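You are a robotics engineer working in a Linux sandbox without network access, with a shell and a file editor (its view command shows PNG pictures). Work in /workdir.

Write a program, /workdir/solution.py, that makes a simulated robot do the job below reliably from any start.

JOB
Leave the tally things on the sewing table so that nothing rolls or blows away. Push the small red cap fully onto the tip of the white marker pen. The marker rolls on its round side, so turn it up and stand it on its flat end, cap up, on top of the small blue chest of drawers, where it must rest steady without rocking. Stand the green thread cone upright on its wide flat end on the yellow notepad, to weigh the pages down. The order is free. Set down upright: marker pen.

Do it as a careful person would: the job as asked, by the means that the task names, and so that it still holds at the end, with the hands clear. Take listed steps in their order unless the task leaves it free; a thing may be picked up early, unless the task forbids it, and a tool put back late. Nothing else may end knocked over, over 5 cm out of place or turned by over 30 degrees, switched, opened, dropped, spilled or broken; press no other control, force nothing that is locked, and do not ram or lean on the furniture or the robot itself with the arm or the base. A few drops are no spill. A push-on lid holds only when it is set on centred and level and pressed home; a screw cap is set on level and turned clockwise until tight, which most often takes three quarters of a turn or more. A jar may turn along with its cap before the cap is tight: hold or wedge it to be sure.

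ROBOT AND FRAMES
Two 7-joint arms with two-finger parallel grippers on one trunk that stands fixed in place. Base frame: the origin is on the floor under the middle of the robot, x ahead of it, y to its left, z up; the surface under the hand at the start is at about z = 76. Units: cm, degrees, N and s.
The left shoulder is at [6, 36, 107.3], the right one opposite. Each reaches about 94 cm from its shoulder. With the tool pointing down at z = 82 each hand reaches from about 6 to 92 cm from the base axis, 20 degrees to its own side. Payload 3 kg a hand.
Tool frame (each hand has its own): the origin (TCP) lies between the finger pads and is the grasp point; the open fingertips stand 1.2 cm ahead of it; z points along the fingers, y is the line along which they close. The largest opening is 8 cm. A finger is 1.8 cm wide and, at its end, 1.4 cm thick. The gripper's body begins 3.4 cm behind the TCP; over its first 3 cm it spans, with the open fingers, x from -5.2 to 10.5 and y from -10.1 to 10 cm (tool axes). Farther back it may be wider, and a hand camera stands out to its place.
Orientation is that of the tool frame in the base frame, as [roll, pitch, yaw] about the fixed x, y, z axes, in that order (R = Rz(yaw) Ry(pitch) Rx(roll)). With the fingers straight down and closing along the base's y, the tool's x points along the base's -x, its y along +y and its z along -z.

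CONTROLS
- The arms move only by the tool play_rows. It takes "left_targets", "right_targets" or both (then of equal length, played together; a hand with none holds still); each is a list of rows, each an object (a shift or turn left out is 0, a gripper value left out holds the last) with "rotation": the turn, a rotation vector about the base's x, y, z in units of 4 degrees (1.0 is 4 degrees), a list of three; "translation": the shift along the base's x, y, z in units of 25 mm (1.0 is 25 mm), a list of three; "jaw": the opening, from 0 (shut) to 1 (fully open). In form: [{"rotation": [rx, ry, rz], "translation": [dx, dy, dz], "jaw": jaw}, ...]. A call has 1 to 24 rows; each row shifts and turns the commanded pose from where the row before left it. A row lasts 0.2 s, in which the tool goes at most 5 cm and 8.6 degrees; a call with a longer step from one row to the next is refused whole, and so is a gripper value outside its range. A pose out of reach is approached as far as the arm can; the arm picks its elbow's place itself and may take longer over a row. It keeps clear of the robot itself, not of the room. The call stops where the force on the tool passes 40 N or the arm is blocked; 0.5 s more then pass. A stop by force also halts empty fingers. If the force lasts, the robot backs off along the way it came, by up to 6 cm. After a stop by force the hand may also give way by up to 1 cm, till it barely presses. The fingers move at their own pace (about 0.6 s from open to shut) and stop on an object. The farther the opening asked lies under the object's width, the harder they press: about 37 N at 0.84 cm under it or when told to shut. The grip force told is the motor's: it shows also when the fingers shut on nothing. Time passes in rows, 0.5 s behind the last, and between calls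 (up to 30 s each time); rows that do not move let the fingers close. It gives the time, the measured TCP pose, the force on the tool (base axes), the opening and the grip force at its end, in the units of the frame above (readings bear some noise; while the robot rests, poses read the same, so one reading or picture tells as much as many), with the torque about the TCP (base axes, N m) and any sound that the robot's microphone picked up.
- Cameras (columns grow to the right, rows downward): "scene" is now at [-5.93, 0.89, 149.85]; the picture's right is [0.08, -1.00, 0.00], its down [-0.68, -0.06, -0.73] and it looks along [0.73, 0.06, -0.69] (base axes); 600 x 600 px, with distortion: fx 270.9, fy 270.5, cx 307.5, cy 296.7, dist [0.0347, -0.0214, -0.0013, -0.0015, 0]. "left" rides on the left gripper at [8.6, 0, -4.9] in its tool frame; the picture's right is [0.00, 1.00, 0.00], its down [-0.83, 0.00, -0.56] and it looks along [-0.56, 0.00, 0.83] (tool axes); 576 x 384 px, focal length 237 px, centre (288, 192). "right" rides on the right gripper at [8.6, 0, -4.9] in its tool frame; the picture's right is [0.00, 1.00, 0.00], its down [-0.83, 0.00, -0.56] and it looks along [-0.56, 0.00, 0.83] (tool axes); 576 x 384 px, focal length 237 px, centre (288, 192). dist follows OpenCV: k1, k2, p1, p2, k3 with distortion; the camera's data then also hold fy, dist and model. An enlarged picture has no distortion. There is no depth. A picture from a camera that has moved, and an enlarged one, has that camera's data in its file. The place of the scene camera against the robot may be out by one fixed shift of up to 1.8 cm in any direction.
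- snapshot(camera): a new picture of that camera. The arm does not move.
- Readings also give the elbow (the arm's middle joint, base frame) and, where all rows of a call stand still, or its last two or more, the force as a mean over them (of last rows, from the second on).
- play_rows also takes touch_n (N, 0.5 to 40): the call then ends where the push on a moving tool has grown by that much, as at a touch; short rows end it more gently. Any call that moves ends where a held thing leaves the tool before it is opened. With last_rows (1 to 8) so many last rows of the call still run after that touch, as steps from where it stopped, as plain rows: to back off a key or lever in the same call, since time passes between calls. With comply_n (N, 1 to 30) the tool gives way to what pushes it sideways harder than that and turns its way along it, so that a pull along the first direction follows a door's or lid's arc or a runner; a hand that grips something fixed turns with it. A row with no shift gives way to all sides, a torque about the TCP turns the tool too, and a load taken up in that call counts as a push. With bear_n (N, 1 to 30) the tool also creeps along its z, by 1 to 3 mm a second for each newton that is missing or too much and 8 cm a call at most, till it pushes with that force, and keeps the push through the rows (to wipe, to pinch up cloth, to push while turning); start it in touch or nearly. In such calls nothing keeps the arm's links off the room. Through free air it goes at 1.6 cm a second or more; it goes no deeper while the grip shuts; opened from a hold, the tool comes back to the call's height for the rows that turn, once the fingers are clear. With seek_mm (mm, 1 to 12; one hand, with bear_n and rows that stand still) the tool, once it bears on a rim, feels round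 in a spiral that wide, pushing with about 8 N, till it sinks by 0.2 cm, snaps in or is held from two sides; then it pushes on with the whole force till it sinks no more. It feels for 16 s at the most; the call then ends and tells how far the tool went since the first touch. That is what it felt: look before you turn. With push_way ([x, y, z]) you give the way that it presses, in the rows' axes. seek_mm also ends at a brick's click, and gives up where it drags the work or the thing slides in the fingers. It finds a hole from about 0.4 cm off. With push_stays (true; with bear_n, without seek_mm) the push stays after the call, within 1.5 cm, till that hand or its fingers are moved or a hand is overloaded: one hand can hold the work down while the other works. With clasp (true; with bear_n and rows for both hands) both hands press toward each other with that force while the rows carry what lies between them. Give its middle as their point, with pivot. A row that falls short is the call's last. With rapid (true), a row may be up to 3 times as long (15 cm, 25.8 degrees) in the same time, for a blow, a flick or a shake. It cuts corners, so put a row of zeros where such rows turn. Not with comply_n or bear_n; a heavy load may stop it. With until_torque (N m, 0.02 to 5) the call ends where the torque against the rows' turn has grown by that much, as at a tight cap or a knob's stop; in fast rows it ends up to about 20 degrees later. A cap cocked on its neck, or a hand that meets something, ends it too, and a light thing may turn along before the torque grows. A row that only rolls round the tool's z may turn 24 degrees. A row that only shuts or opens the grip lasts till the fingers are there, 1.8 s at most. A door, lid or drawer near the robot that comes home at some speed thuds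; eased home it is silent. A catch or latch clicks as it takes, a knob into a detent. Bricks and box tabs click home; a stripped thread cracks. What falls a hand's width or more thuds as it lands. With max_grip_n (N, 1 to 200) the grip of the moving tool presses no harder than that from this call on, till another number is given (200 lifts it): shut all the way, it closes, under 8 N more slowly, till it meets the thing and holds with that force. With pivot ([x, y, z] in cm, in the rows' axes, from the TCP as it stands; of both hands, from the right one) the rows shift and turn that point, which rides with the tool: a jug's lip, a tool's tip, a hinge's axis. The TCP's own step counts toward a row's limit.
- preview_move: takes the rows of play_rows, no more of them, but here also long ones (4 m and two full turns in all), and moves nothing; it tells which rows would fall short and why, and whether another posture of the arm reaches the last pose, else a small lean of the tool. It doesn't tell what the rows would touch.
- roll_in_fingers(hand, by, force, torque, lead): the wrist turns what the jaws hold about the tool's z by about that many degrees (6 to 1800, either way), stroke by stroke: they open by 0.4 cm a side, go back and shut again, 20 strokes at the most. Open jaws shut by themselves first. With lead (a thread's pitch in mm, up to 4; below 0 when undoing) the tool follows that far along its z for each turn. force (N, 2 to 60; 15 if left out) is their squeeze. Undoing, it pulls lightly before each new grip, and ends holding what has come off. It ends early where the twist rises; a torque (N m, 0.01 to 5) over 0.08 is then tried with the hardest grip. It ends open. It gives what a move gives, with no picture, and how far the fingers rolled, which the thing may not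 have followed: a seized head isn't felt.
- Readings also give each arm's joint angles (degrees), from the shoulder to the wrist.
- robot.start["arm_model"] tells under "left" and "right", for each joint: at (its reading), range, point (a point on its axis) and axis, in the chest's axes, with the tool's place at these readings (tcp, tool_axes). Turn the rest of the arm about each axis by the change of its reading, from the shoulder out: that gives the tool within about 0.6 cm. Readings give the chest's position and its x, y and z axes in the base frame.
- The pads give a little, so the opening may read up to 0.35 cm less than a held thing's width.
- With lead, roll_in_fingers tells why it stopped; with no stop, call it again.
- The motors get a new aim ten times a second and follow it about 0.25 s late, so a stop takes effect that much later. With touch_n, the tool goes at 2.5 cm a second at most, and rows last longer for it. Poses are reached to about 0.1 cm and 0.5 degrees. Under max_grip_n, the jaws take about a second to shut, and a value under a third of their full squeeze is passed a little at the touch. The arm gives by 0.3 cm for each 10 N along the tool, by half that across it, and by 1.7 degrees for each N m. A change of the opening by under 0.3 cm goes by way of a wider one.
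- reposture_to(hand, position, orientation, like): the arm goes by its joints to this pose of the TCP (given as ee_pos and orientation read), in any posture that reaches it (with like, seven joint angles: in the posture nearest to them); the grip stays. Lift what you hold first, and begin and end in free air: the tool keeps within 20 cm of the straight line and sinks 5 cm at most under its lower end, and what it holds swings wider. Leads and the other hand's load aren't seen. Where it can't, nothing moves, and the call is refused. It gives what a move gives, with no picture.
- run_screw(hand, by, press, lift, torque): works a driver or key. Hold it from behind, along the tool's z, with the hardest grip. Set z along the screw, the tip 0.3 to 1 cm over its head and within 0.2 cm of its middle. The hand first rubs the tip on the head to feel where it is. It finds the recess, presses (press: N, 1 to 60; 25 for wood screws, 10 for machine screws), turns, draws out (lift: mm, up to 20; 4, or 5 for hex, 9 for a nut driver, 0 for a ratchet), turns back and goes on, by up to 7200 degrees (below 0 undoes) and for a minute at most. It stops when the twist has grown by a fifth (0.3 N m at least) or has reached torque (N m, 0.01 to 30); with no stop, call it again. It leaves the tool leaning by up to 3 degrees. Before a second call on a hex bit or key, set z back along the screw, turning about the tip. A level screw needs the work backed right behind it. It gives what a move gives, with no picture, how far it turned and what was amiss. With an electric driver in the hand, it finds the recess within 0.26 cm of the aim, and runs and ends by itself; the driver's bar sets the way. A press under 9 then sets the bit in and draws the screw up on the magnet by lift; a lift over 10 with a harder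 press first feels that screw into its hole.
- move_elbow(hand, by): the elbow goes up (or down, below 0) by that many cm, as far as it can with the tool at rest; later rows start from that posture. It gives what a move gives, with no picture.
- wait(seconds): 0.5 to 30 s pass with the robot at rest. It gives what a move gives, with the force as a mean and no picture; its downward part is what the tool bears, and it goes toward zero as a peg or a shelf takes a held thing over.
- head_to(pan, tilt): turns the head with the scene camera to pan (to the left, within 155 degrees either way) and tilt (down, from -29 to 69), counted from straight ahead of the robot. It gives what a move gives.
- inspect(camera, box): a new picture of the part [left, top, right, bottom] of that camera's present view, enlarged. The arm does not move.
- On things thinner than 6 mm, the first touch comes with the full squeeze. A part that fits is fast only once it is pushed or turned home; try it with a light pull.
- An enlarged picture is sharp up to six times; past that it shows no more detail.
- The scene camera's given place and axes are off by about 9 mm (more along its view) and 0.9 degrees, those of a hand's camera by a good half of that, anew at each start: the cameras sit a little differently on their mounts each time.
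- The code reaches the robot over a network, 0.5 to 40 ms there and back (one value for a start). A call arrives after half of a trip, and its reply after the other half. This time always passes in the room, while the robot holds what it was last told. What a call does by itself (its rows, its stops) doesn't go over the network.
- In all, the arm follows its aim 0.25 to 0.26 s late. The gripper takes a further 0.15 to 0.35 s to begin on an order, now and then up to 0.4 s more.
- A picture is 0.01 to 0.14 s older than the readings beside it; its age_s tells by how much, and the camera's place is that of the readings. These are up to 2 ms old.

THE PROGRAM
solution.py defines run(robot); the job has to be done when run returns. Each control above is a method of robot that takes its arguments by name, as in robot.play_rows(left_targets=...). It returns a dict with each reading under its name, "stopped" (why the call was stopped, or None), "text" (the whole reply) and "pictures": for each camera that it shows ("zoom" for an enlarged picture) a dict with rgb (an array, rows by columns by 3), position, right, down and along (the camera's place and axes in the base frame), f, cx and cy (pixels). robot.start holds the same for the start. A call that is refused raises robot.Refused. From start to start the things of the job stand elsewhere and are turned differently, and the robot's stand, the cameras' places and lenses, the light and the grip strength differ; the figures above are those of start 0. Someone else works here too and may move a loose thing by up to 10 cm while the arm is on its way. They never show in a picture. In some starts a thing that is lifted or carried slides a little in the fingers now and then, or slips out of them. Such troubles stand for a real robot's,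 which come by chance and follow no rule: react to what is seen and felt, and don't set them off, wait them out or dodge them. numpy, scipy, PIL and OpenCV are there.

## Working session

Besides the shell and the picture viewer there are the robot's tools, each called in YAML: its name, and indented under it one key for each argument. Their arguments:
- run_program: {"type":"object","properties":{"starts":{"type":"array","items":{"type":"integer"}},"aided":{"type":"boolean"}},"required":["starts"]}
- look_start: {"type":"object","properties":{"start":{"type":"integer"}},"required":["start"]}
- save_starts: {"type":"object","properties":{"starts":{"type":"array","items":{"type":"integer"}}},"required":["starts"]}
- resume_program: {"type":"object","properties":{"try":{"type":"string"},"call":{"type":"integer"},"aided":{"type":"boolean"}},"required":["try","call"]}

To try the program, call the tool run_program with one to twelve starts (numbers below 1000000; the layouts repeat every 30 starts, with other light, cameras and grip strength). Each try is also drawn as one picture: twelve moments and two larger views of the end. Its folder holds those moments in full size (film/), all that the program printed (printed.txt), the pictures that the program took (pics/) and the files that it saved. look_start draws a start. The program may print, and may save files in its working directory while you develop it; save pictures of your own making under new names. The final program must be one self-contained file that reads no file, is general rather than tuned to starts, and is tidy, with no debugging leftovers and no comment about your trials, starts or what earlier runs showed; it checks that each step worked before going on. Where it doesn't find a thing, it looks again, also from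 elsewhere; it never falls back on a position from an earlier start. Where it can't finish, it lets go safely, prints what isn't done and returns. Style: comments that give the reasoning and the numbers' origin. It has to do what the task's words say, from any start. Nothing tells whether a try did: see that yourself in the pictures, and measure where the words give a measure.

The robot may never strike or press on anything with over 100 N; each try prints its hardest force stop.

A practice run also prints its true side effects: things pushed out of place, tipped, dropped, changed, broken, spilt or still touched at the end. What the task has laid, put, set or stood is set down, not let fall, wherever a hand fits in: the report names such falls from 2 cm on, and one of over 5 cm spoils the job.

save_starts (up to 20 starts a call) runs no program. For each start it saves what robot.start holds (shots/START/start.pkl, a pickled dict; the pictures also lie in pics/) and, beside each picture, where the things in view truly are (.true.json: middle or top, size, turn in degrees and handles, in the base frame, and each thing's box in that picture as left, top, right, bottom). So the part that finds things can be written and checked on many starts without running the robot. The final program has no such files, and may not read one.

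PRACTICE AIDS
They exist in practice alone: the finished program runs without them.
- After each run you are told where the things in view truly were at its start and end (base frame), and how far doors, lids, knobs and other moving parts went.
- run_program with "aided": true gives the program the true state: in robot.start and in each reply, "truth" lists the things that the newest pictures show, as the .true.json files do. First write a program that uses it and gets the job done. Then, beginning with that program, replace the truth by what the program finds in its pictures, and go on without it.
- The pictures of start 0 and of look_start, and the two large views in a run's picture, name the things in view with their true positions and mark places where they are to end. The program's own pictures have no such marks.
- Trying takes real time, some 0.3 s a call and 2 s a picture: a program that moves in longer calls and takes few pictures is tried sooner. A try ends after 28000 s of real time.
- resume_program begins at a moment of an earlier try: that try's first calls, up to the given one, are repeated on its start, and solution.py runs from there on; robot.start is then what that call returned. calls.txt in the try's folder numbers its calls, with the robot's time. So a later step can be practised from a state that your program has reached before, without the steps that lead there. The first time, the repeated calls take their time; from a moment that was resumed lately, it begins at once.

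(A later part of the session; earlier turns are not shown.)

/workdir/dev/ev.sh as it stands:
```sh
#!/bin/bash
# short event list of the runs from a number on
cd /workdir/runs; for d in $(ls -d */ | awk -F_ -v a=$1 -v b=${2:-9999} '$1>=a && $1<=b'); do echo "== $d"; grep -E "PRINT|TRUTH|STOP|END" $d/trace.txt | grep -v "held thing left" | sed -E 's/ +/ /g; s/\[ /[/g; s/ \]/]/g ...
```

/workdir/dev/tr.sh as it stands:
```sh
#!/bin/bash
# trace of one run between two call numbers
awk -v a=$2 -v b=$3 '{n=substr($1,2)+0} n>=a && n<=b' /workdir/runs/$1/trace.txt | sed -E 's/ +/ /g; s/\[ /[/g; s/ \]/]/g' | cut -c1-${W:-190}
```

run_program:
  starts: [47,48,50,51,53,54,55,57,58,59]

```text
start 47: the program ran to its end; ended at 201 s after 152 calls; force stops 0; side effects: none; picture: runs/021_start47/film.png
truly, at the start (base frame, cm): marker pen middle [61.9, 30.9, 76.9], turned 124.0 degrees; small parts chest middle [76.6, 11.4, 82.1], turned -14.0 degrees; green thread cone middle [70.6, -32.1, 82.0], turned 46.0 degrees; tally pad middle [92.9, -29.4, 76.4], turned -93.0 degrees; marker cap middle [58.0, 19.8, 78.3], turned 180.0 degrees; red thread cone middle [73.5, -4.0, 89.0], turned 180.0 degrees; handwheel middle [88.3, 19.5, 96.2], turned to 0.0 degrees (shut 0.0, open 360.0)
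truly, at the end (base frame, cm): marker pen middle [76.9, 10.9, 94.3], turned -97.0 degrees; small parts chest middle [76.6, 11.4, 82.1], turned -14.0 degrees; green thread cone middle [92.5, -29.3, 82.8], turned 0.0 degrees; tally pad middle [92.9, -29.4, 76.4], turned -93.0 degrees
truly, parts that move: handwheel turns from 0 (shut) to 360 (open) degrees: 0 at the start, 0 to 0 on the way, 0 at the end; upper parts drawer slides from 0 (shut) to 110 (open) mm: 0 at the start, 0 to 0 on the way, 0 at the end; lower parts drawer slides from 0 (shut) to 110 (open) mm: 0 at the start, 0 to 0 on the way, 0 at the end; stitch length dial turns from -105 (shut) to 105 (open) degrees: -15 at the start, -15 to -15 on the way, -15 at the end; reverse lever turns from 0 (shut) to 25 (open) degrees: -0 at the start, -0 to -0 on the way, -0 at the end; bobbin winder latch turns from -35 (shut) to 10 (open) degrees: -35 at the start, -35 to -35 on the way, -35 at the end; bobbin winder spindle turns from 0 (shut) to 360 (open) degrees: 0 at the start, 0 to 0 on the way, 0 at the end; speed dial turns from -90 (shut) to 90 (open) degrees: 0 at the start, 0 to 0 on the way, 0 at the end

start 48: the program ran to its end; ended at 1035 s after 728 calls; force stops 0; side effects: none; picture: runs/021_start48/film.png
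truly, at the start (base frame, cm): marker pen middle [61.8, 30.9, 76.9], turned 124.0 degrees; small parts chest middle [81.8, 18.2, 82.1], turned -87.0 degrees; green thread cone middle [59.0, -28.0, 82.0], turned 91.0 degrees; tally pad middle [79.0, -21.3, 76.4], turned 1.0 degrees; red thread cone middle [73.5, -4.0, 89.0], turned -180.0 degrees; handwheel middle [88.3, 19.5, 96.2], turned to 0.0 degrees (shut 0.0, open 360.0); speed dial middle [93.9, 23.6, 103.7], turned to 0.0 degrees (shut -90.0, open 90.0); marker cap middle [58.0, 19.8, 78.3], turned -180.0 degrees; bobbin winder latch middle [93.3, 16.9, 102.0], turned to -35.0 degrees (shut -35.0, open 10.0); upper parts drawer middle [81.8, 17.5, 83.7], slid to 0.0 (shut 0.0, open 11.0); bobbin winder spindle middle [96.5, 17.4, 101.4], turned to 0.0 degrees (shut 0.0, open 360.0); stitch length dial middle [96.5, 25.7, 92.8], turned to -15.0 degrees (shut -105.0, open 105.0); lower parts drawer middle [81.8, 17.5, 77.9], slid to 0.0 (shut 0.0, open 11.0); reverse lever middle [96.2, 26.1, 86.8], turned to -0.0 degrees (shut 0.0, open 25.0)
truly, at the end (base frame, cm): marker pen middle [78.5, 17.7, 94.3], turned 95.0 degrees; small parts chest middle [82.1, 18.0, 82.1], turned -89.0 degrees; green thread cone middle [79.4, -22.3, 82.8], turned 142.0 degrees; tally pad middle [79.0, -21.3, 76.4], turned 1.0 degrees
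truly, parts that move: handwheel turns from 0 (shut) to 360 (open) degrees: 0 at the start, 0 to 0 on the way, 0 at the end; speed dial turns from -90 (shut) to 90 (open) degrees: 0 at the start, 0 to 0 on the way, 0 at the end; bobbin winder latch turns from -35 (shut) to 10 (open) degrees: -35 at the start, -35 to -35 on the way, -35 at the end; upper parts drawer slides from 0 (shut) to 110 (open) mm: 0 at the start, 0 to 0.2 on the way, 0.2 at the end; bobbin winder spindle turns from 0 (shut) to 360 (open) degrees: 0 at the start, 0 to 0 on the way, 0 at the end; stitch length dial turns from -105 (shut) to 105 (open) degrees: -15 at the start, -15 to -15 on the way, -15 at the end; lower parts drawer slides from 0 (shut) to 110 (open) mm: 0 at the start, 0 to 0 on the way, 0 at the end; reverse lever turns from 0 (shut) to 25 (open) degrees: -0 at the start, -0 to -0 on the way, -0 at the end

start 50: the program ran to its end; ended at 216 s after 161 calls; force stops 0; side effects: none; picture: runs/021_start50/film.png
truly, at the start (base frame, cm): marker pen middle [61.9, 35.9, 76.9], turned 124.0 degrees; small parts chest middle [79.1, 14.9, 82.1], turned 84.0 degrees; green thread cone middle [56.1, -12.8, 82.0], turned -30.0 degrees; tally pad middle [92.0, -22.2, 76.4], turned -85.0 degrees; marker cap middle [58.0, 24.8, 78.3], turned 180.0 degrees; red thread cone middle [73.5, 1.0, 89.0], turned 180.0 degrees; upper parts drawer middle [79.2, 15.6, 83.7], slid to 0.0 (shut 0.0, open 11.0); handwheel middle [88.3, 24.5, 96.2], turned to 0.0 degrees (shut 0.0, open 360.0); lower parts drawer middle [79.2, 15.6, 77.9], slid to 0.0 (shut 0.0, open 11.0)
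truly, at the end (base frame, cm): marker pen middle [79.4, 14.0, 94.3], turned -74.0 degrees; small parts chest middle [79.1, 14.9, 82.1], turned 84.0 degrees; green thread cone middle [91.5, -22.2, 82.8], turned -72.0 degrees; tally pad middle [92.0, -22.2, 76.4], turned -85.0 degrees
truly, parts that move: upper parts drawer slides from 0 (shut) to 110 (open) mm: 0 at the start, 0 to 0 on the way, 0 at the end; handwheel turns from 0 (shut) to 360 (open) degrees: 0 at the start, 0 to 0 on the way, 0 at the end; lower parts drawer slides from 0 (shut) to 110 (open) mm: 0 at the start, 0 to 0 on the way, 0 at the end; bobbin winder latch turns from -35 (shut) to 10 (open) degrees: -35 at the start, -35 to -35 on the way, -35 at the end; stitch length dial turns from -105 (shut) to 105 (open) degrees: -15 at the start, -15 to -15 on the way, -15 at the end; reverse lever turns from 0 (shut) to 25 (open) degrees: -0 at the start, -0 to -0 on the way, -0 at the end; needle lamp switch turns from -40 (shut) to 40 (open) degrees: -40 at the start, -40 to -40 on the way, -40 at the end; bobbin winder spindle turns from 0 (shut) to 360 (open) degrees: 0 at the start, 0 to 0 on the way, 0 at the end

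start 51: the program ran to its end; ended at 357 s after 250 calls; force stops 0; side effects: none; picture: runs/021_start51/film.png
truly, at the start (base frame, cm): marker pen middle [61.9, 30.9, 76.9], turned 124.0 degrees; small parts chest middle [79.3, 12.4, 82.1], turned 120.0 degrees; green thread cone middle [59.4, -34.6, 82.0], turned -171.0 degrees; tally pad middle [81.4, -25.8, 76.4], turned -86.0 degrees; red thread cone middle [73.5, -4.0, 89.0], turned 180.0 degrees; handwheel middle [88.3, 19.5, 96.2], turned to 0.0 degrees (shut 0.0, open 360.0); marker cap middle [58.0, 19.8, 78.3], turned 180.0 degrees; upper parts drawer middle [78.9, 13.0, 83.7], slid to 0.0 (shut 0.0, open 11.0); lower parts drawer middle [78.9, 13.0, 77.9], slid to 0.0 (shut 0.0, open 11.0); stitch length dial middle [96.5, 25.6, 92.8], turned to -15.0 degrees (shut -105.0, open 105.0); reverse lever middle [96.3, 26.0, 86.8], turned to -0.0 degrees (shut 0.0, open 25.0)
truly, at the end (base frame, cm): marker pen middle [79.4, 12.0, 94.3], turned 117.0 degrees; small parts chest middle [79.3, 12.3, 82.1], turned 120.0 degrees; green thread cone middle [80.7, -25.7, 82.8], turned -157.0 degrees; tally pad middle [81.4, -25.8, 76.4], turned -86.0 degrees
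truly, parts that move: handwheel turns from 0 (shut) to 360 (open) degrees: 0 at the start, 0 to 0 on the way, 0 at the end; upper parts drawer slides from 0 (shut) to 110 (open) mm: 0 at the start, 0 to 0 on the way, 0 at the end; lower parts drawer slides from 0 (shut) to 110 (open) mm: 0 at the start, 0 to 0 on the way, 0 at the end; stitch length dial turns from -105 (shut) to 105 (open) degrees: -15 at the start, -15 to -15 on the way, -15 at the end; reverse lever turns from 0 (shut) to 25 (open) degrees: -0 at the start, -0 to -0 on the way, -0 at the end; bobbin winder latch turns from -35 (shut) to 10 (open) degrees: -35 at the start, -35 to -35 on the way, -35 at the end; speed dial turns from -90 (shut) to 90 (open) degrees: 0 at the start, 0 to 0 on the way, 0 at the end; bobbin winder spindle turns from 0 (shut) to 360 (open) degrees: 0 at the start, 0 to 0 on the way, 0 at the end

start 53: the program ran to its end; ended at 194 s after 154 calls; force stops 0; side effects: none; picture: runs/021_start53/film.png
truly, at the start (base frame, cm): marker pen middle [66.9, 25.9, 76.9], turned 124.0 degrees; small parts chest middle [82.0, 7.5, 82.1], turned -53.0 degrees; green thread cone middle [64.0, -31.4, 82.0], turned 22.0 degrees; tally pad middle [85.9, -34.0, 76.4], turned 87.0 degrees; marker cap middle [63.0, 14.8, 78.3], turned 180.0 degrees; red thread cone middle [78.5, -9.0, 89.0], turned 180.0 degrees
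truly, at the end (base frame, cm): marker pen middle [80.9, 9.0, 94.3], turned -88.0 degrees; small parts chest middle [82.0, 7.5, 82.1], turned -53.0 degrees; green thread cone middle [87.3, -34.2, 82.8], turned 39.0 degrees; tally pad middle [85.9, -34.0, 76.4], turned 87.0 degrees
truly, parts that move: upper parts drawer slides from 0 (shut) to 110 (open) mm: 0 at the start, 0 to 0 on the way, 0 at the end; handwheel turns from 0 (shut) to 360 (open) degrees: 0 at the start, 0 to 0 on the way, 0 at the end; stitch length dial turns from -105 (shut) to 105 (open) degrees: -15 at the start, -15 to -15 on the way, -15 at the end; reverse lever turns from 0 (shut) to 25 (open) degrees: -0 at the start, -0 to -0 on the way, -0 at the end; bobbin winder latch turns from -35 (shut) to 10 (open) degrees: -35 at the start, -35 to -35 on the way, -35 at the end; bobbin winder spindle turns from 0 (shut) to 360 (open) degrees: 0 at the start, 0 to 0 on the way, 0 at the end; speed dial turns from -90 (shut) to 90 (open) degrees: 0 at the start, 0 to 0 on the way, 0 at the end; needle lamp switch turns from -40 (shut) to 40 (open) degrees: -40 at the start, -40 to -40 on the way, -40 at the end

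start 54: the program ran to its end; ended at 193 s after 152 calls; force stops 0; side effects: none; picture: runs/021_start54/film.png
truly, at the start (base frame, cm): marker pen middle [61.9, 30.9, 76.9], turned 124.0 degrees; small parts chest middle [81.3, 24.4, 82.1], turned 153.0 degrees; green thread cone middle [57.0, -34.8, 82.0], turned -105.0 degrees; tally pad middle [77.0, -24.8, 76.4], turned -16.0 degrees; marker cap middle [58.0, 19.8, 78.3], turned 180.0 degrees; red thread cone middle [73.5, -4.0, 89.0], turned 180.0 degrees; upper parts drawer middle [80.7, 24.7, 83.7], slid to 0.0 (shut 0.0, open 11.0); handwheel middle [88.3, 19.5, 96.2], turned to 0.0 degrees (shut 0.0, open 360.0); lower parts drawer middle [80.7, 24.7, 77.9], slid to 0.0 (shut 0.0, open 11.0); bobbin winder latch middle [93.3, 16.9, 102.0], turned to -35.0 degrees (shut -35.0, open 10.0)
truly, at the end (base frame, cm): marker pen middle [81.1, 24.7, 94.3], turned -69.0 degrees; small parts chest middle [81.3, 24.4, 82.1], turned 153.0 degrees; green thread cone middle [77.1, -25.9, 82.8], turned -75.0 degrees; tally pad middle [77.0, -24.8, 76.4], turned -16.0 degrees
truly, parts that move: upper parts drawer slides from 0 (shut) to 110 (open) mm: 0 at the start, 0 to 0 on the way, 0 at the end; handwheel turns from 0 (shut) to 360 (open) degrees: 0 at the start, 0 to 0 on the way, 0 at the end; lower parts drawer slides from 0 (shut) to 110 (open) mm: 0 at the start, 0 to 0 on the way, 0 at the end; bobbin winder latch turns from -35 (shut) to 10 (open) degrees: -35 at the start, -35 to -35 on the way, -35 at the end; stitch length dial turns from -105 (shut) to 105 (open) degrees: -15 at the start, -15 to -15 on the way, -15 at the end; reverse lever turns from 0 (shut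) to 25 (open) degrees: -0 at the start, -0 to -0 on the way, -0 at the end; speed dial turns from -90 (shut) to 90 (open) degrees: 0 at the start, 0 to 0 on the way, 0 at the end; bobbin winder spindle turns from 0 (shut) to 360 (open) degrees: 0 at the start, 0 to 0 on the way, 0 at the end

start 55: the program ran to its end; ended at 221 s after 173 calls; force stops 0; side effects: none; picture: runs/021_start55/film.png
truly, at the start (base frame, cm): marker pen middle [66.9, 30.9, 76.9], turned 124.0 degrees; small parts chest middle [85.1, 29.2, 82.1], turned -170.0 degrees; green thread cone middle [62.2, -28.8, 82.0], turned -103.0 degrees; tally pad middle [83.0, -26.0, 76.4], turned -90.0 degrees; marker cap middle [63.0, 19.8, 78.3], turned 180.0 degrees; red thread cone middle [78.5, -4.0, 89.0], turned 180.0 degrees; upper parts drawer middle [84.4, 29.0, 83.7], slid to 0.0 (shut 0.0, open 11.0); handwheel middle [93.3, 19.5, 96.2], turned to 0.0 degrees (shut 0.0, open 360.0); lower parts drawer middle [84.4, 29.0, 77.9], slid to 0.0 (shut 0.0, open 11.0)
truly, at the end (base frame, cm): marker pen middle [85.3, 29.1, 94.3], turned -106.0 degrees; small parts chest middle [85.1, 29.2, 82.1], turned -170.0 degrees; green thread cone middle [81.9, -25.9, 82.8], turned -89.0 degrees; tally pad middle [83.0, -26.0, 76.4], turned -90.0 degrees
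truly, parts that move: upper parts drawer slides from 0 (shut) to 110 (open) mm: 0 at the start, 0 to 0 on the way, 0 at the end; handwheel turns from 0 (shut) to 360 (open) degrees: 0 at the start, 0 to 0 on the way, 0 at the end; lower parts drawer slides from 0 (shut) to 110 (open) mm: 0 at the start, 0 to 0 on the way, 0 at the end; stitch length dial turns from -105 (shut) to 105 (open) degrees: -15 at the start, -15 to -15 on the way, -15 at the end; reverse lever turns from 0 (shut) to 25 (open) degrees: -0 at the start, -0 to -0 on the way, -0 at the end; speed dial turns from -90 (shut) to 90 (open) degrees: 0 at the start, 0 to 0 on the way, 0 at the end; bobbin winder latch turns from -35 (shut) to 10 (open) degrees: -35 at the start, -35 to -35 on the way, -35 at the end; bobbin winder spindle turns from 0 (shut) to 360 (open) degrees: 0 at the start, 0 to 0 on the way, 0 at the end

start 57: the program ran to its end; ended at 227 s after 189 calls; force stops 0; side effects: none; picture: runs/021_start57/film.png
truly, at the start (base frame, cm): marker pen middle [61.9, 30.9, 76.9], turned 124.0 degrees; small parts chest middle [78.4, 25.6, 82.1], turned -90.0 degrees; green thread cone middle [62.3, -14.0, 82.0], turned -26.0 degrees; tally pad middle [79.9, -20.4, 76.4], turned 3.0 degrees; marker cap middle [58.0, 19.8, 78.3], turned 180.0 degrees; upper parts drawer middle [78.4, 24.8, 83.7], slid to 0.0 (shut 0.0, open 11.0); red thread cone middle [73.5, -4.0, 89.0], turned 180.0 degrees; handwheel middle [88.3, 19.5, 96.2], turned to 0.0 degrees (shut 0.0, open 360.0); lower parts drawer middle [78.4, 24.8, 77.9], slid to 0.0 (shut 0.0, open 11.0); bobbin winder latch middle [93.3, 16.9, 102.0], turned to -35.0 degrees (shut -35.0, open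 10.0); stitch length dial middle [96.5, 25.6, 92.8], turned to -15.0 degrees (shut -105.0, open 105.0)
truly, at the end (base frame, cm): marker pen middle [78.5, 27.0, 94.3], turned -124.0 degrees; small parts chest middle [78.4, 25.6, 82.1], turned -90.0 degrees; green thread cone middle [80.3, -21.7, 82.8], turned -4.0 degrees; tally pad middle [79.9, -20.4, 76.4], turned 3.0 degrees
truly, parts that move: upper parts drawer slides from 0 (shut) to 110 (open) mm: 0 at the start, 0 to 0 on the way, 0 at the end; handwheel turns from 0 (shut) to 360 (open) degrees: 0 at the start, 0 to 0 on the way, 0 at the end; lower parts drawer slides from 0 (shut) to 110 (open) mm: 0 at the start, 0 to 0 on the way, 0 at the end; bobbin winder latch turns from -35 (shut) to 10 (open) degrees: -35 at the start, -35 to -35 on the way, -35 at the end; stitch length dial turns from -105 (shut) to 105 (open) degrees: -15 at the start, -15 to -15 on the way, -15 at the end; bobbin winder spindle turns from 0 (shut) to 360 (open) degrees: 0 at the start, 0 to 0 on the way, 0 at the end; speed dial turns from -90 (shut) to 90 (open) degrees: 0 at the start, 0 to 0 on the way, 0 at the end; reverse lever turns from 0 (shut) to 25 (open) degrees: -0 at the start, -0 to -0 on the way, -0 at the end

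start 58: the program ran to its end; ended at 235 s after 195 calls; force stops 0; side effects: none; picture: runs/021_start58/film.png
truly, at the start (base frame, cm): marker pen middle [61.9, 30.9, 76.9], turned 124.0 degrees; small parts chest middle [77.3, 14.7, 82.1], turned -88.0 degrees; green thread cone middle [55.8, -32.6, 82.0], turned -38.0 degrees; tally pad middle [73.4, -26.1, 76.4], turned -176.0 degrees; marker cap middle [58.0, 19.8, 78.3], turned 180.0 degrees; red thread cone middle [73.5, -4.0, 89.0], turned 180.0 degrees; upper parts drawer middle [77.3, 13.9, 83.7], slid to 0.0 (shut 0.0, open 11.0); lower parts drawer middle [77.3, 13.9, 77.9], slid to 0.0 (shut 0.0, open 11.0); handwheel middle [88.3, 19.5, 96.2], turned to 0.0 degrees (shut 0.0, open 360.0)
truly, at the end (base frame, cm): marker pen middle [76.1, 15.7, 94.3], turned -78.0 degrees; small parts chest middle [77.3, 14.7, 82.1], turned -88.0 degrees; green thread cone middle [73.7, -24.9, 82.8], turned -46.0 degrees; tally pad middle [73.4, -26.1, 76.4], turned -176.0 degrees
truly, parts that move: upper parts drawer slides from 0 (shut) to 110 (open) mm: 0 at the start, 0 to 0 on the way, 0 at the end; lower parts drawer slides from 0 (shut) to 110 (open) mm: 0 at the start, 0 to 0 on the way, 0 at the end; handwheel turns from 0 (shut) to 360 (open) degrees: 0 at the start, 0 to 0 on the way, 0 at the end; bobbin winder latch turns from -35 (shut) to 10 (open) degrees: -35 at the start, -35 to -35 on the way, -35 at the end; reverse lever turns from 0 (shut) to 25 (open) degrees: -0 at the start, -0 to -0 on the way, -0 at the end; stitch length dial turns from -105 (shut) to 105 (open) degrees: -15 at the start, -15 to -15 on the way, -15 at the end; speed dial turns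 from -90 (shut) to 90 (open) degrees: 0 at the start, 0 to 0 on the way, 0 at the end; bobbin winder spindle turns from 0 (shut) to 360 (open) degrees: 0 at the start, 0 to 0 on the way, 0 at the end

start 59: the program ran to its end; ended at 306 s after 219 calls; force stops 0; side effects: none; picture: runs/021_start59/film.png
truly, at the start (base frame, cm): marker pen middle [61.9, 25.9, 76.9], turned 124.0 degrees; small parts chest middle [80.5, 18.0, 82.1], turned -85.0 degrees; green thread cone middle [57.0, -36.2, 82.0], turned 29.0 degrees; tally pad middle [89.4, -31.9, 76.4], turned -6.0 degrees; red thread cone middle [73.5, -9.0, 89.0], turned 180.0 degrees; handwheel middle [88.3, 14.5, 96.2], turned to 0.0 degrees (shut 0.0, open 360.0); speed dial middle [93.9, 18.5, 103.7], turned to 0.0 degrees (shut -90.0, open 90.0); upper parts drawer middle [80.6, 17.2, 83.7], slid to 0.0 (shut 0.0, open 11.0); marker cap middle [58.0, 14.8, 78.3], turned 180.0 degrees; bobbin winder latch middle [93.3, 11.9, 102.0], turned to -35.0 degrees (shut -35.0, open 10.0); bobbin winder spindle middle [96.5, 12.4, 101.4], turned to 0.0 degrees (shut 0.0, open 360.0); stitch length dial middle [96.5, 20.6, 92.8], turned to -15.0 degrees (shut -105.0, open 105.0); lower parts drawer middle [80.6, 17.2, 77.9], slid to 0.0 (shut 0.0, open 11.0); reverse lever middle [96.3, 21.0, 86.8], turned to -0.0 degrees (shut 0.0, open 25.0)
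truly, at the end (base frame, cm): marker pen middle [78.0, 19.8, 94.3], turned 3.0 degrees; small parts chest middle [80.6, 18.0, 82.1], turned -85.0 degrees; green thread cone middle [89.5, -33.3, 82.8], turned 21.0 degrees; tally pad middle [89.4, -31.9, 76.4], turned -6.0 degrees
truly, parts that move: handwheel turns from 0 (shut) to 360 (open) degrees: 0 at the start, 0 to 0 on the way, 0 at the end; speed dial turns from -90 (shut) to 90 (open) degrees: 0 at the start, 0 to 0 on the way, 0 at the end; upper parts drawer slides from 0 (shut) to 110 (open) mm: 0 at the start, 0 to 0 on the way, 0 at the end; bobbin winder latch turns from -35 (shut) to 10 (open) degrees: -35 at the start, -35 to -35 on the way, -35 at the end; bobbin winder spindle turns from 0 (shut) to 360 (open) degrees: 0 at the start, 0 to 0 on the way, 0 at the end; stitch length dial turns from -105 (shut) to 105 (open) degrees: -15 at the start, -15 to -15 on the way, -15 at the end; lower parts drawer slides from 0 (shut) to 110 (open) mm: 0 at the start, 0 to 0 on the way, 0 at the end; reverse lever turns from 0 (shut) to 25 (open) degrees: -0 at the start, -0 to -0 on the way, -0 at the end
```

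```bash
cd /workdir && W=170 dev/ev.sh 21
```

```text
== 021_start47/
[36 32s] take cone right grip 28 open 4.95
[78 85s] take marker left grip 78 open 1.65
[112 131s] take cap left grip 20 open 2.07
[138 176s] hook True [0.24, -0.1, -0.09, -0.18, -0.44, -0.67]
[152 200s] Done.
[152 200s] END real 281
== 021_start48/
[37 35s] take cone right grip 10 open 5.29
[82 84s] take marker left grip 78 open 1.67
[95 103s] ! cannot see how the marker sits in the fingers
[99 103s] ! cannot see how the marker sits in the fingers
[103 103s] ! cannot see how the marker sits in the fingers
[129 154s] take marker left grip 78 open 1.63
[135 162s] lost at [16. 29. 11.] tilt 62
[135 162s] ! the marker slipped out of the fingers
[139 166s] landed [('marker', [19, 27, 1], -122)] chest [29. 18.]
[154 188s] take marker left grip 107 open 1.61
[155 189s] carry stop 2.5 True [73.35 31.81 77.77] goal [73.36 31.79 80.55] F [-1. 0.5 -0.8] [-4. 48. 5. 92. 19. 46. -116.]
[155 189s] ! the left arm was stopped: stopped in row 2 (left hand): the force on the tool changed by as much as was asked; the commanded pose now lies on the row's line,
[159 189s] ! cannot see how the marker sits in the fingers
[163 189s] ! cannot see how the marker sits in the fingers
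[187 228s] take marker left grip 78 open 1.61
[221 272s] take cap left grip 20 open 1.68
[227 280s] lost at [12. 19. 15.] tilt 0
[227 280s] ! the cap slipped out of the fingers
[231 284s] landed [('cap', [10, 22, 1], 98)] chest [30. 18.]
[250 308s] take cap left grip 80 open 1.6
[264 332s] hook False [0.71]
[274 347s] hook False [0.56]
[284 361s] hook False [0.59]
[287 368s] ! the cap does not go on
[297 377s] hook False [1.24]
[307 391s] hook False [1.16]
[317 405s] hook False [1.21]
[320 411s] ! the cap does not go on
[343 438s] hook False [0.37, 0.22, 0.21, 0.24, 0.24, 0.26]
[366 469s] hook False [0.39, 0.21, 0.21, 0.19, 0.22, 0.26]
[376 483s] hook False [1.19]
[379 489s] ! the cap does not go on
[409 540s] take cap left grip 80 open 1.59
[424 566s] hook False [1.22]
[434 579s] hook False [1.19]
[446 596s] hook False [1.17]
[449 602s] ! the cap does not go on
[477 648s] take cap left grip 80 open 1.6
[510 696s] hook False [0.28, -0.29, -0.4, -0.36, -0.36, -0.31]
[522 714s] hook False [0.64]
[534 732s] hook False [0.68]
[537 739s] ! the cap does not go on
[559 778s] ! the cap has moved
[580 808s] take cap left grip 80 open 1.62
[596 833s] hook False [1.3]
[606 847s] hook False [1.21]
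[616 860s] hook False [1.2]
[619 866s] ! the cap does not go on
[649 916s] take cap left grip 80 open 1.62
[676 958s] hook False [0.35, 0.24, 0.24, 0.28, 0.3, 0.35]
[699 989s] hook False [0.34, 0.18, 0.15, 0.19, 0.21, 0.24]
[722 1024s] hook True [0.3, 0.21, 0.16, 0.22, -0.03, -0.34]
[728 1035s] Done.
[728 1035s] END real 1361
== 021_start50/
[39 35s] take cone right grip 28 open 5.3
[84 97s] take marker left grip 78 open 1.63
[120 146s] take cap left grip 20 open 2.1
[147 192s] hook True [0.56, 0, -0.09, -0.2, -0.34, -0.62]
[161 216s] Done.
[161 216s] END real 315
== 021_start51/
[35 34s] take cone right grip 10 open 5.03
[85 93s] ! the fingers missed the marker
[95 109s] ! the marker has moved
[112 134s] take marker left grip 145 open 1.64
[119 148s] moved clear
[119 148s] ! the marker was in an awkward place and had to be moved first
[136 175s] take marker left grip 78 open 1.64
[143 189s] carry stop 2.5 True [73.06 18.63 94.63] goal [78.25 14. 97.42] F [-0.4 0.6 0.1] [8. 26. 0. 112. 110. 42. 39.]
[143 189s] ! the left arm was stopped: stopped in row 7 (left hand): the force on the tool changed by as much as was asked; the commanded pose now lies on the row's line,
[146 191s] carry stop 2.5 True [73.17 18.46 94.76] goal [78.79 12.96 97.47] F [-0.2 0.8 0.1] [9. 26. 0. 112. 111. 42. 39.]
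[146 191s] ! the left arm was stopped: stopped in row 1 (left hand): the force on the tool changed by as much as was asked; the commanded pose now lies on the row's line,
[149 192s] carry stop 2.5 True [73.29 18.34 94.72] goal [78.31 14.21 97.46] F [-0.2 0.8 0.] [9. 26. 0. 112. 110. 42. 39.]
[149 192s] ! the left arm was stopped: stopped in row 1 (left hand): the force on the tool changed by as much as was asked; the commanded pose now lies on the row's line,
[173 232s] take marker left grip 78 open 1.66
[185 251s] ! cannot see how the marker sits in the fingers
[186 258s] lost at [23. 15. 22.] tilt 8
[190 262s] landed [('marker', [27, 13, 18], 'up')] chest [27. 13.]
[210 286s] take cap left grip 20 open 2.1
[236 331s] hook True [0.31, -0.07, -0.1, -0.22, -0.4, -0.69]
[250 357s] Done.
[250 357s] END real 458
== 021_start53/
[34 33s] take cone right grip 10 open 5.32
[80 85s] take marker left grip 78 open 1.65
[114 125s] take cap left grip 20 open 2.1
[140 169s] hook True [0.26, -0.1, -0.1, -0.21, -0.47, -0.57]
[154 194s] Done.
[154 194s] END real 290
== 021_start54/
[35 33s] take cone right grip 10 open 5.28
[77 84s] take marker left grip 78 open 1.65
[112 126s] take cap left grip 20 open 2.13
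[138 171s] hook True [0.19, 0, -0.09, -0.15, -0.22, -0.46]
[152 193s] Done.
[152 193s] END real 271
== 021_start55/
[27 25s] ! the views of the cone disagree
[55 53s] take cone right grip 10 open 5.34
[97 105s] take marker left grip 78 open 1.63
[132 151s] take cap left grip 20 open 2.12
[158 197s] hook True [0.15, -0.09, -0.07, -0.1, -0.29, -0.36]
[173 221s] Done.
[173 221s] END real 320
== 021_start57/
[41 36s] take cone right grip 10 open 5.26
[47 44s] carry stop 2.5 True [70.7 -17.44 88.8] goal [78.73 -20.84 89.53] F [-0.4 0.7 -0.6] [17. 33. -3. 101. 16. 45. -82.]
[47 44s] ! the right arm was stopped: stopped in row 5 (right hand): the force on the tool changed by as much as was asked; the commanded pose now lies on the row's line,
[50 48s] lost at [22. -18. 18.] tilt 6
[50 48s] ! the cone slipped out of the fingers
[54 52s] landed [('cone', [21, -17, 7], 'up')] chest [27. 26.]
[69 70s] take cone right grip 10 open 5.12
[114 114s] take marker left grip 78 open 1.64
[149 159s] take cap left grip 20 open 2.1
[175 204s] hook True [0.41, -0, -0.12, -0.23, -0.41, -0.72]
[189 227s] Done.
[189 227s] END real 319
== 021_start58/
[21 18s] ! the views of the cone disagree
[52 47s] take cone right grip 10 open 4.95
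[94 94s] take marker left grip 78 open 1.64
[100 100s] lost at [10. 30. 7.] tilt 78
[100 100s] ! the marker slipped out of the fingers
[104 105s] landed [('marker', [11, 31, 1], -163)] chest [26. 15.]
[119 124s] take marker left grip 78 open 1.63
[153 167s] take cap left grip 20 open 2.1
[180 211s] hook True [0.35, -0.03, -0.12, -0.22, -0.38, -0.65]
[195 235s] Done.
[195 235s] END real 341
== 021_start59/
[37 38s] take cone right grip 10 open 4.92
[80 95s] take marker left grip 78 open 1.66
[87 108s] carry stop 2.5 True [71.55 22.57 94.15] goal [79.07 19.47 97.49] F [0.3 -0.7 -0.8] [17. 26. -12. 105. 48. 49. 48.]
[87 108s] ! the left arm was stopped: stopped in row 8 (left hand): the force on the tool changed by as much as was asked; the commanded pose now lies on the row's line, 
[118 140s] take cap left grip 20 open 2.12
[144 185s] hook True [0.39, -0.1, -0.18, -0.28, -0.49, -0.77]
[148 192s] ! the capped marker is not where it was
[171 220s] take capped marker left grip 35 open 2.34
[178 233s] moved clear
[178 233s] ! the capped marker was in an awkward place and had to be moved first
[195 262s] take capped marker left grip 78 open 1.66
[219 306s] Done.
[219 306s] END real 414
```

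```bash
cd /workdir && dev/tr.sh 021_start48 60 270; cat dev/pic.py dev/mont.py dev/lp.py
```

```text
[60 64s] go left [55.26 20.63 90.79] z[0.26 -0.07 -0.96] h163 [38. 7. -20. 144. 6. 14. -4.] 1.2s
[62 64s] sight cap left [58.45 20.07 76.] z[0. 0. 1.] h-94 iou 0.95 seen 0.96 
[63 66s] go left [54.7 18.55 93.62] z[0.24 0.1 -0.97] h-157 [49. 4. -28. 140. -19. 27. 60.] 1.9s
[65 66s] sight cap left [58.2 20.3 76.] z[0. 0. 1.] h-81 iou 0.96 seen 0.97 
[66 68s] go left [58.15 20.22 87.26] z[-0.01 -0. -1.] h163 [35. 18. -18. 128. 10. 35. -7.] 1.9s
[68 68s] sight cap left [58.61 20.01 76.] z[0. 0. 1.] h-98 iou 0.95 seen 0.97 
[68 68s] mount [-0.2 -0.43 0.17 -0.21 -0.35 0.06]
[69 70s] go left [70.2 21.36 109.04] z[0.25 -0.05 -0.97] h167 [32. 12. -21. 106. 5. 48. -3.] 2.2s
[71 70s] sight chest left [81.99 18.05 76.] z[0. 0. 1.] h-87 iou 0.99 seen 1.01 
[73 75s] go left [60.59 30.25 85.33] z[0.17 0.12 -0.98] h-145 [38. 22. -29. 134. 5. 19. 42.] 2.3s
[75 75s] sight marker left [66.82 34.24 76.9] z[-0.82 -0.57 0.] h-145 iou 0.98 seen 0.99 
[78 77s] sight marker left [66.82 34.21 76.9] z[-0.82 -0.57 0.] h-145 iou 0.98 seen 0.99 
[80 81s] feel 4 False [61.6 30.5 78.78] goal [61.51 30.54 78.72] F [-1.1 -0.3 -0.1] [30. 32. -21. 130. 10. 12. 38.]
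[81 83s] feel 4 False [61.81 30.7 77.56] goal [61.72 30.68 77.55] F [0.1 -0.3 0.9] [29. 34. -20. 129. 11. 11. 37.]
[82 84s] PRINT take marker left grip 78 open 1.67
[84 84s] load marker [-5.87 -0.19 1.79] z[0.98 0. -0.2] h18 tilt 90.0 open 1.67 iou 0.95 
[87 86s] load marker [-5.86 -0.16 1.83] z[0.98 0. -0.21] h12 tilt 89.6 open 1.67 iou 0.95 
[90 103s] go left [79.71 18.14 97.22] z[0.72 -0.66 -0.21] h-44 [-0. 33. 11. 101. 126. 40. 32.] 18.3s
[91 103s] sight chest left [81.74 18.16 76.] z[0. 0. 1.] h-87 iou 0.87 seen 0.20 
[95 103s] PRINT Trying again: cannot see how the marker sits in the fingers
[99 103s] PRINT Trying again: cannot see how the marker sits in the fingers
[103 103s] PRINT Trying again: cannot see how the marker sits in the fingers
[106 127s] go left [61.5 30.3 80.59] z[0.16 0.12 -0.98] h-145 [36. 30. -26. 130. 16. 16. 34.] 19.5s
[107 129s] feel 2 True [61.49 30.44 79.29] goal [61.49 30.45 77.15] F [-0.2 -0.5 -0.5] [35. 32. -25. 130. 17. 14. 33.]
[112 132s] sight marker left [67. 34.15 76.9] z[-0.82 -0.57 0.] h-145 iou 0.98 seen 0.99 
[113 136s] feel 8 False [60.17 29.51 92.92] goal [60.13 29.46 93.] F [0.1 -0.1 -0.1] [50. 11. -42. 134. -1. 29. 45.]
[115 138s] go right [32.04 -39.97 110.01] z[0.17 -0. -0.99] h180 [5. -66. -12. 166. -12. 70. 2.] 1.0s
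[115 138s] mount [-0.2 -0.43 0.17 -0.21 -0.35 0.06]
[116 140s] go left [69.43 21.05 109.07] z[0.25 -0.06 -0.97] h166 [43. 11. -31. 107. 8. 48. -5.] 1.4s
[118 140s] sight chest left [81.94 18.05 76.] z[0. 0. 1.] h-87 iou 0.99 seen 1.01 
[120 145s] go left [60.57 29.56 85.34] z[0.17 0.12 -0.98] h-145 [47. 24. -36. 133. 14. 20. 36.] 2.2s
[122 145s] sight marker left [66.98 34.13 76.9] z[-0.82 -0.57 0.] h-145 iou 0.98 seen 0.99 
[125 146s] sight marker left [66.98 34.13 76.9] z[-0.82 -0.57 0.] h-145 iou 0.98 seen 0.99 
[127 150s] feel 4 False [61.75 30.39 78.85] goal [61.7 30.43 78.72] F [0. -0.3 0.8] [37. 33. -26. 129. 21. 14. 30.]
[128 152s] feel 4 False [61.85 30.59 77.52] goal [61.9 30.57 77.55] F [0.9 0.3 -0.4] [35. 35. -24. 128. 22. 12. 30.]
[129 154s] PRINT take marker left grip 78 open 1.63
[131 154s] load marker [-5.92 -0.16 1.82] z[0.98 -0. -0.21] h7 tilt 90.0 open 1.63 iou 0.97 
[134 156s] load marker [-5.89 -0.17 1.86] z[0.98 0. -0.21] h5 tilt 89.9 open 1.63 iou 0.96 
[135 162s] PRINT lost at [16. 29. 11.] tilt 62
[135 162s] STOP stopped in row 14 (left hand): the held thing left the tool; the commanded pose is now the measured one
[135 162s] PRINT Trying again: the marker slipped out of the fingers
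[136 165s] feel 8 False [68.18 29.81 92.94] goal [68.23 29.81 93.] F [0.3 -0.1 0.2] [14. 20. -12. 118. 49. 36. 35.]
[139 166s] sight marker left [74.25 33. 76.9] z[-0.52 -0.85 0.] h-122 iou 0.95 seen 1.03 
[139 166s] PRINT landed [('marker', [19.0, 27.0, 1.0], -122)] chest [29. 18.]
[140 168s] go right [32.03 -39.97 110.01] z[0.17 -0. -0.99] h180 [5. -66. -12. 166. -12. 70. 2.] 1.2s
[140 168s] mount [-0.2 -0.43 0.17 -0.21 -0.35 0.06]
[141 171s] go left [69.86 20.94 109.08] z[0.25 -0.06 -0.97] h167 [23. 11. -10. 106. 2. 48. -2.] 2.1s
[143 171s] sight chest left [82.01 18.06 76.] z[0. 0. 1.] h-87 iou 0.99 seen 1.01 
[145 179s] go left [73.91 34.29 85.26] z[-0.06 -0.29 -0.96] h78 [-5. 41. 3. 92. 18. 54. -116.] 6.2s
[147 179s] sight marker left [74.09 32.76 76.9] z[-0.52 -0.85 0.] h-121 iou 0.91 seen 0.27 
[150 181s] sight marker left [74.01 32.67 76.9] z[-0.52 -0.85 0.] h-121 iou 0.90 seen 0.26 
[152 184s] feel 4 False [73.36 31.89 78.66] goal [73.46 31.99 78.7] F [-0.4 0.6 0.1] [-3. 47. 4. 92. 19. 46. -115.]
[153 186s] feel 4 False [73.46 31.79 77.58] goal [73.39 31.65 77.55] F [-0.1 -0.2 -0.5] [-3. 48. 4. 92. 19. 45. -115.]
[154 188s] PRINT take marker left grip 107 open 1.61
[155 189s] PRINT carry stop 2.5 True [73.35 31.81 77.77] goal [73.36 31.79 80.55] F [-1. 0.5 -0.8] [-4. 48. 5. 92. 19. 46. -116.]
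[155 189s] PRINT Trying again: the left arm was stopped: stopped in row 2 (left hand): the force on the tool changed by as much as was asked; the commanded pose now lies on the row's line, a
[159 189s] PRINT Trying again: cannot see how the marker sits in the fingers
[163 189s] PRINT Trying again: cannot see how the marker sits in the fingers
[165 198s] go left [64.76 34.33 80.57] z[-0.19 -0.21 -0.96] h48 [-9. 35. 8. 109. 10. 48. -140.] 5.4s
[166 202s] feel 2 True [64.74 34.37 77.53] goal [64.75 34.31 77.15] F [0.9 -0.3 -0.1] [-9. 39. 8. 108. 10. 46. -141.]
[170 205s] sight marker left [65.58 35.39 76.88] z[-0.68 -0.74 0.] h-43 iou 0.90 seen 0.21 
[171 209s] feel 8 False [66.35 36.05 93.1] goal [66.34 36.05 93.] F [0.4 -0.3 -0.4] [-12. 26. 9. 103. 9. 64. -139.]
[173 211s] go right [31.96 -39.98 110.01] z[0.17 -0. -0.99] h180 [5. -66. -12. 166. -12. 71. 2.] 0.6s
[173 211s] mount [-0.2 -0.43 0.17 -0.21 -0.35 0.06]
[174 215s] go left [69.78 20.96 109.02] z[0.25 -0.06 -0.97] h167 [12. 10. 2. 107. -1. 48. 0.] 2.6s
[176 215s] sight chest left [82.24 17.88 76.] z[0. 0. 1.] h-89 iou 0.99 seen 1.01 
[178 220s] go left [60.25 29.62 85.4] z[0.14 0.15 -0.98] h-132 [19. 19. -12. 133. -16. 23. 71.] 2.2s
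[180 220s] sight marker left [65.77 35.69 76.88] z[-0.67 -0.74 0.] h-42 iou 0.98 seen 0.99 
[183 222s] sight marker left [65.76 35.7 76.88] z[-0.67 -0.75 0.] h-42 iou 0.98 seen 0.99 
[185 225s] feel 4 False [61.55 30.93 78.72] goal [61.46 30.89 78.72] F [-1.4 -0.4 0.2] [18. 30. -12. 128. -15. 16. 70.]
[186 227s] feel 4 False [61.6 31.02 77.56] goal [61.62 31.08 77.55] F [0.6 0.4 0.7] [18. 32. -12. 128. -15. 14. 70.]
[187 228s] PRINT take marker left grip 78 open 1.61
[189 228s] load marker [-5.95 -0.19 1.85] z[0.98 -0. -0.21] h10 tilt 90.0 open 1.61 iou 0.97 
[192 230s] load marker [-5.91 -0.14 1.92] z[0.98 0. -0.22] h11 tilt 89.4 open 1.61 iou 0.96 
[194 245s] go left [78.28 18.22 97.4] z[0.52 -0.83 -0.22] h-58 [-21. 38. 32. 100. 97. 42. 41.] 17.2s
[195 245s] sight chest left [82.07 18.02 76.] z[0. 0. 1.] h-89 iou 0.88 seen 0.26 
[197 245s] load marker [-5.87 -0.05 1.95] z[0.98 0. -0.21] h17 tilt 0.4 open 1.61 iou 0.96 
[200 246s] load marker [-5.87 -0.02 2.02] z[0.98 0. -0.22] h19 tilt 0.5 open 1.61 iou 0.96 
[202 250s] feel 2 True [78.34 18.41 94.58] goal [78.32 18.39 93.11] F [0.6 -0.1 0.6] [-21. 41. 31. 100. 98. 42. 38.]
[206 253s] sight marker left [78.78 17.68 88.2] z[0. 0. 1.] h-59 iou 0.46 seen 0.99 
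[207 254s] go right [31.95 -40. 110.01] z[0.17 -0. -0.99] h180 [5. -66. -12. 166. -12. 71. 2.] 0.9s
[207 254s] mount [-0.2 -0.43 0.17 -0.21 -0.35 0.06]
[208 259s] go left [58.03 19.96 91.2] z[-0. 0. -1.] h163 [-2. 13. 19. 128. -7. 40. 5.] 3.2s
[210 259s] sight cap left [58.02 19.85 76.] z[0. 0. 1.] h-89 iou 0.98 seen 0.95 
[211 263s] go left [58.6 22.37 86.97] z[-0.08 -0.33 -0.94] h76 [-31. 24. 42. 128. 7. 36. -102.] 2.9s
[213 263s] sight cap left [57.99 19.88 76.] z[0. 0. 1.] h-89 iou 0.99 seen 0.89 
[216 265s] sight cap left [57.98 19.86 76.] z[0. 0. 1.] h-90 iou 0.99 seen 0.89 
[218 268s] feel 4 False [58.02 20.29 80.66] goal [58.08 20.26 80.63] F [-0.8 0.9 0.2] [-25. 33. 36. 128. 2. 27. -98.]
[219 270s] feel 4 False [58.03 19.86 79.51] goal [57.98 19.86 79.5] F [1.2 -0.3 0.] [-23. 35. 35. 127. 1. 26. -98.]
[221 272s] PRINT take cap left grip 20 open 1.68
[223 272s] load cap [1.23 -0.01 3.23] z[-0.34 0. -0.94] h164 tilt 0.3 open 1.68 iou 0.98 
[226 274s] load cap [1.24 0.01 3.26] z[-0.34 0. -0.94] h165 tilt 0.3 open 1.68 iou 0.99 
[227 280s] PRINT lost at [12. 19. 15.] tilt 0
[227 280s] heard: thud
[227 280s] STOP stopped in row 6 (left hand): the held thing left the tool; the commanded pose is now the measured one
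[227 280s] PRINT Trying again: the cap slipped out of the fingers
[228 283s] feel 8 False [64.38 19.71 96.22] goal [64.39 19.74 96.22] F [0.7 0.4 0.5] [-25. 19. 39. 119. 11. 41. -80.]
[231 284s] sight cap left [63.25 20.36 76.9] z[-0.15 0.99 0.] h8 iou 0.86 seen 0.62 
[231 284s] PRINT landed [('cap', [10.0, 22.0, 1.0], 98)] chest [30. 18.]
[232 289s] go right [32.13 -40. 109.97] z[0.17 -0. -0.99] h180 [5. -66. -12. 166. -12. 70. 2.] 2.5s
[233 292s] go left [78.81 17.67 110.37] z[-0. -0. -1.] h166 [6. 44. 16. 50. -11. 88. 4.] 2.1s
[235 292s] sight marker left [78.69 17.76 88.2] z[0. 0. 1.] h-61 iou 0.96 seen 0.95 
[236 293s] go right [31.93 -40.02 109.98] z[0.18 -0. -0.98] h-180 [5. -67. -12. 166. -12. 70. 2.] 0.7s
[236 293s] mount [-0.2 -0.43 0.17 -0.21 -0.35 0.06]
[237 295s] go left [59.74 23.36 89.27] z[0.25 -0.06 -0.97] h166 [-3. 14. 15. 137. -12. 15. 8.] 2.4s
[239 295s] sight cap left [63.18 20.29 76.9] z[-0.15 0.99 0.] h9 iou 0.97 seen 0.94 
[241 299s] go left [61.88 24.33 85.53] z[0.11 -0.14 -0.98] h128 [-18. 24. 28. 128. -10. 23. -36.] 1.4s
[243 299s] sight cap left [63.17 20.4 76.9] z[-0.16 0.99 0.] h9 iou 0.95 seen 0.91 
[246 301s] sight cap left [63.2 20.36 76.9] z[-0.15 0.99 0.] h9 iou 0.95 seen 0.91 
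[248 304s] feel 4 False [62.5 23.3 78.7] goal [62.62 23.38 78.73] F [0.3 -1. -0.8] [-12. 34. 21. 124. -17. 17. -30.]
[249 306s] feel 4 False [62.82 23.32 77.62] goal [62.75 23.22 77.55] F [0. -0.5 0.9] [-11. 36. 20. 123. -17. 16. -30.]
[250 308s] PRINT take cap left grip 80 open 1.6
[252 308s] load cap [-2.62 -0.1 0.95] z[0.99 -0. -0.17] h92 tilt 90.1 open 1.6 iou 0.98 
[255 310s] load cap [-2.74 -0.12 0.94] z[0.99 -0. -0.15] h92 tilt 91.0 open 1.6 iou 0.98 
[257 324s] go left [70.56 15.47 101.09] z[0.95 0.26 -0.16] h15 [26. 18. -2. 120. -126. 51. -33.] 18.9s
[259 324s] sight marker left [78.72 17.82 88.2] z[0. 0. 1.] h-61 iou 0.96 seen 0.97 
[262 329s] load cap [-2.72 0. 0.71] z[1. -0. -0.07] h91 tilt 5.5 open 1.58 iou 0.92 
[264 332s] PRINT hook False [0.71]
[269 338s] sight marker left [78.72 17.8 88.2] z[0. 0. 1.] h-61 iou 0.95 seen 0.97 
# picture file for a call number (snapshot/inspect calls), by counting
import sys,glob,os
def pics(run):
    calls=[l.split() for l in open(f'/workdir/runs/{run}/calls.txt')]
    fs=sorted(f for f in glob.glob(f'/workdir/runs/{run}/pics/*.png') if not os.path.basename(f).startswith('000'))
    fs.sort(key=lambda f:int(os.path.basename(f).split('_')[0]))
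    want=[int(c[0]) for c in calls if c[3] in('snapshot','inspect','head_to')]
    return dict(zip(want,fs)),len(want),len(fs)
if __name__=='__main__':
    out=[]
    for a in sys.argv[1:]:
        run,ns=a.split(':'); m,nw,nf=pics(run)
        if nw!=nf: print('count differs',run,nw,nf,file=sys.stderr)
        out+=[m[max(k for k in m if k<=int(n))] for n in ns.split(',')]
    print(' '.join(out))
import sys
from PIL import Image
out,cols,w=sys.argv[1],int(sys.argv[2]),int(sys.argv[3]); fs=sys.argv[4:]
ims=[Image.open(f).convert('RGB') for f in fs]
ims=[m.resize((w,int(m.height*w/m.width)),Image.LANCZOS) for m in ims]
rows=[ims[i:i+cols] for i in range(0,len(ims),cols)]
W=Image.new('RGB',(cols*w,sum(max(m.height for m in r) for r in rows))); y=0
for r in rows:
    for i,m in enumerate(r): W.paste(m,(i*w,y))
    y+=max(m.height for m in r)
W.save(out)
import sys,json,os,pickle
exec(''.join(open(f'/workdir/src/{f}').read() for f in sorted(os.listdir('/workdir/src')) if f.endswith('.py')))
from PIL import Image
np.set_printoptions(precision=2,suppress=True,linewidth=200)
def lp(f):
    d=json.load(open(f[:-4]+'.json')); d['rgb']=np.array(Image.open(f).convert('RGB')); return d
def runview(run,name,cam,mount=None):
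    c=Camera(lp(f'/workdir/runs/{run}/pics/000_{cam}.png'))
    if mount is not None: c.mount=np.array(mount,float)
    return View(lp(f'/workdir/runs/{run}/pics/{name}.png'),c)
def show(v,shape,pose=None,pts=None):
    im=np.clip(v.rgb,0,255).astype(np.uint8).copy(); m=v.mask(shape.colour)>0
    im[m]=(0.6*im[m]+0.4*np.array([255,0,255])).astype(np.uint8)
    if pose is not None:
        for h in v.hulls(shape,pose): cv2.polylines(im,[np.rint(h).astype(np.int32)],True,(0,255,0),1)
    if pts is not None:
        for p in pts: cv2.circle(im,tuple(np.rint(p).astype(int).tolist()),1,(255,255,0),-1)
    return im[...,::-1]
```

```bash
cd /workdir && python3 dev/mont.py /tmp/m.png 4 480 $(python3 dev/pic.py 021_start48:91,92,93,95,197,206,259,262,269,272,159,343); python3 dev/pic.py 021_start48:91,92,93,95,197,206,259,262,269,272,159,343 | tr ' ' '\n' | xargs -n1 basename | tr '\n' ' '
```

```text
106_left.png 107_left.png 108_zoom.png 110_zoom.png 225_zoom.png 235_zoom.png 292_zoom.png 295_zoom.png 303_zoom.png 306_zoom.png 183_zoom.png 365_zoom.png 
```

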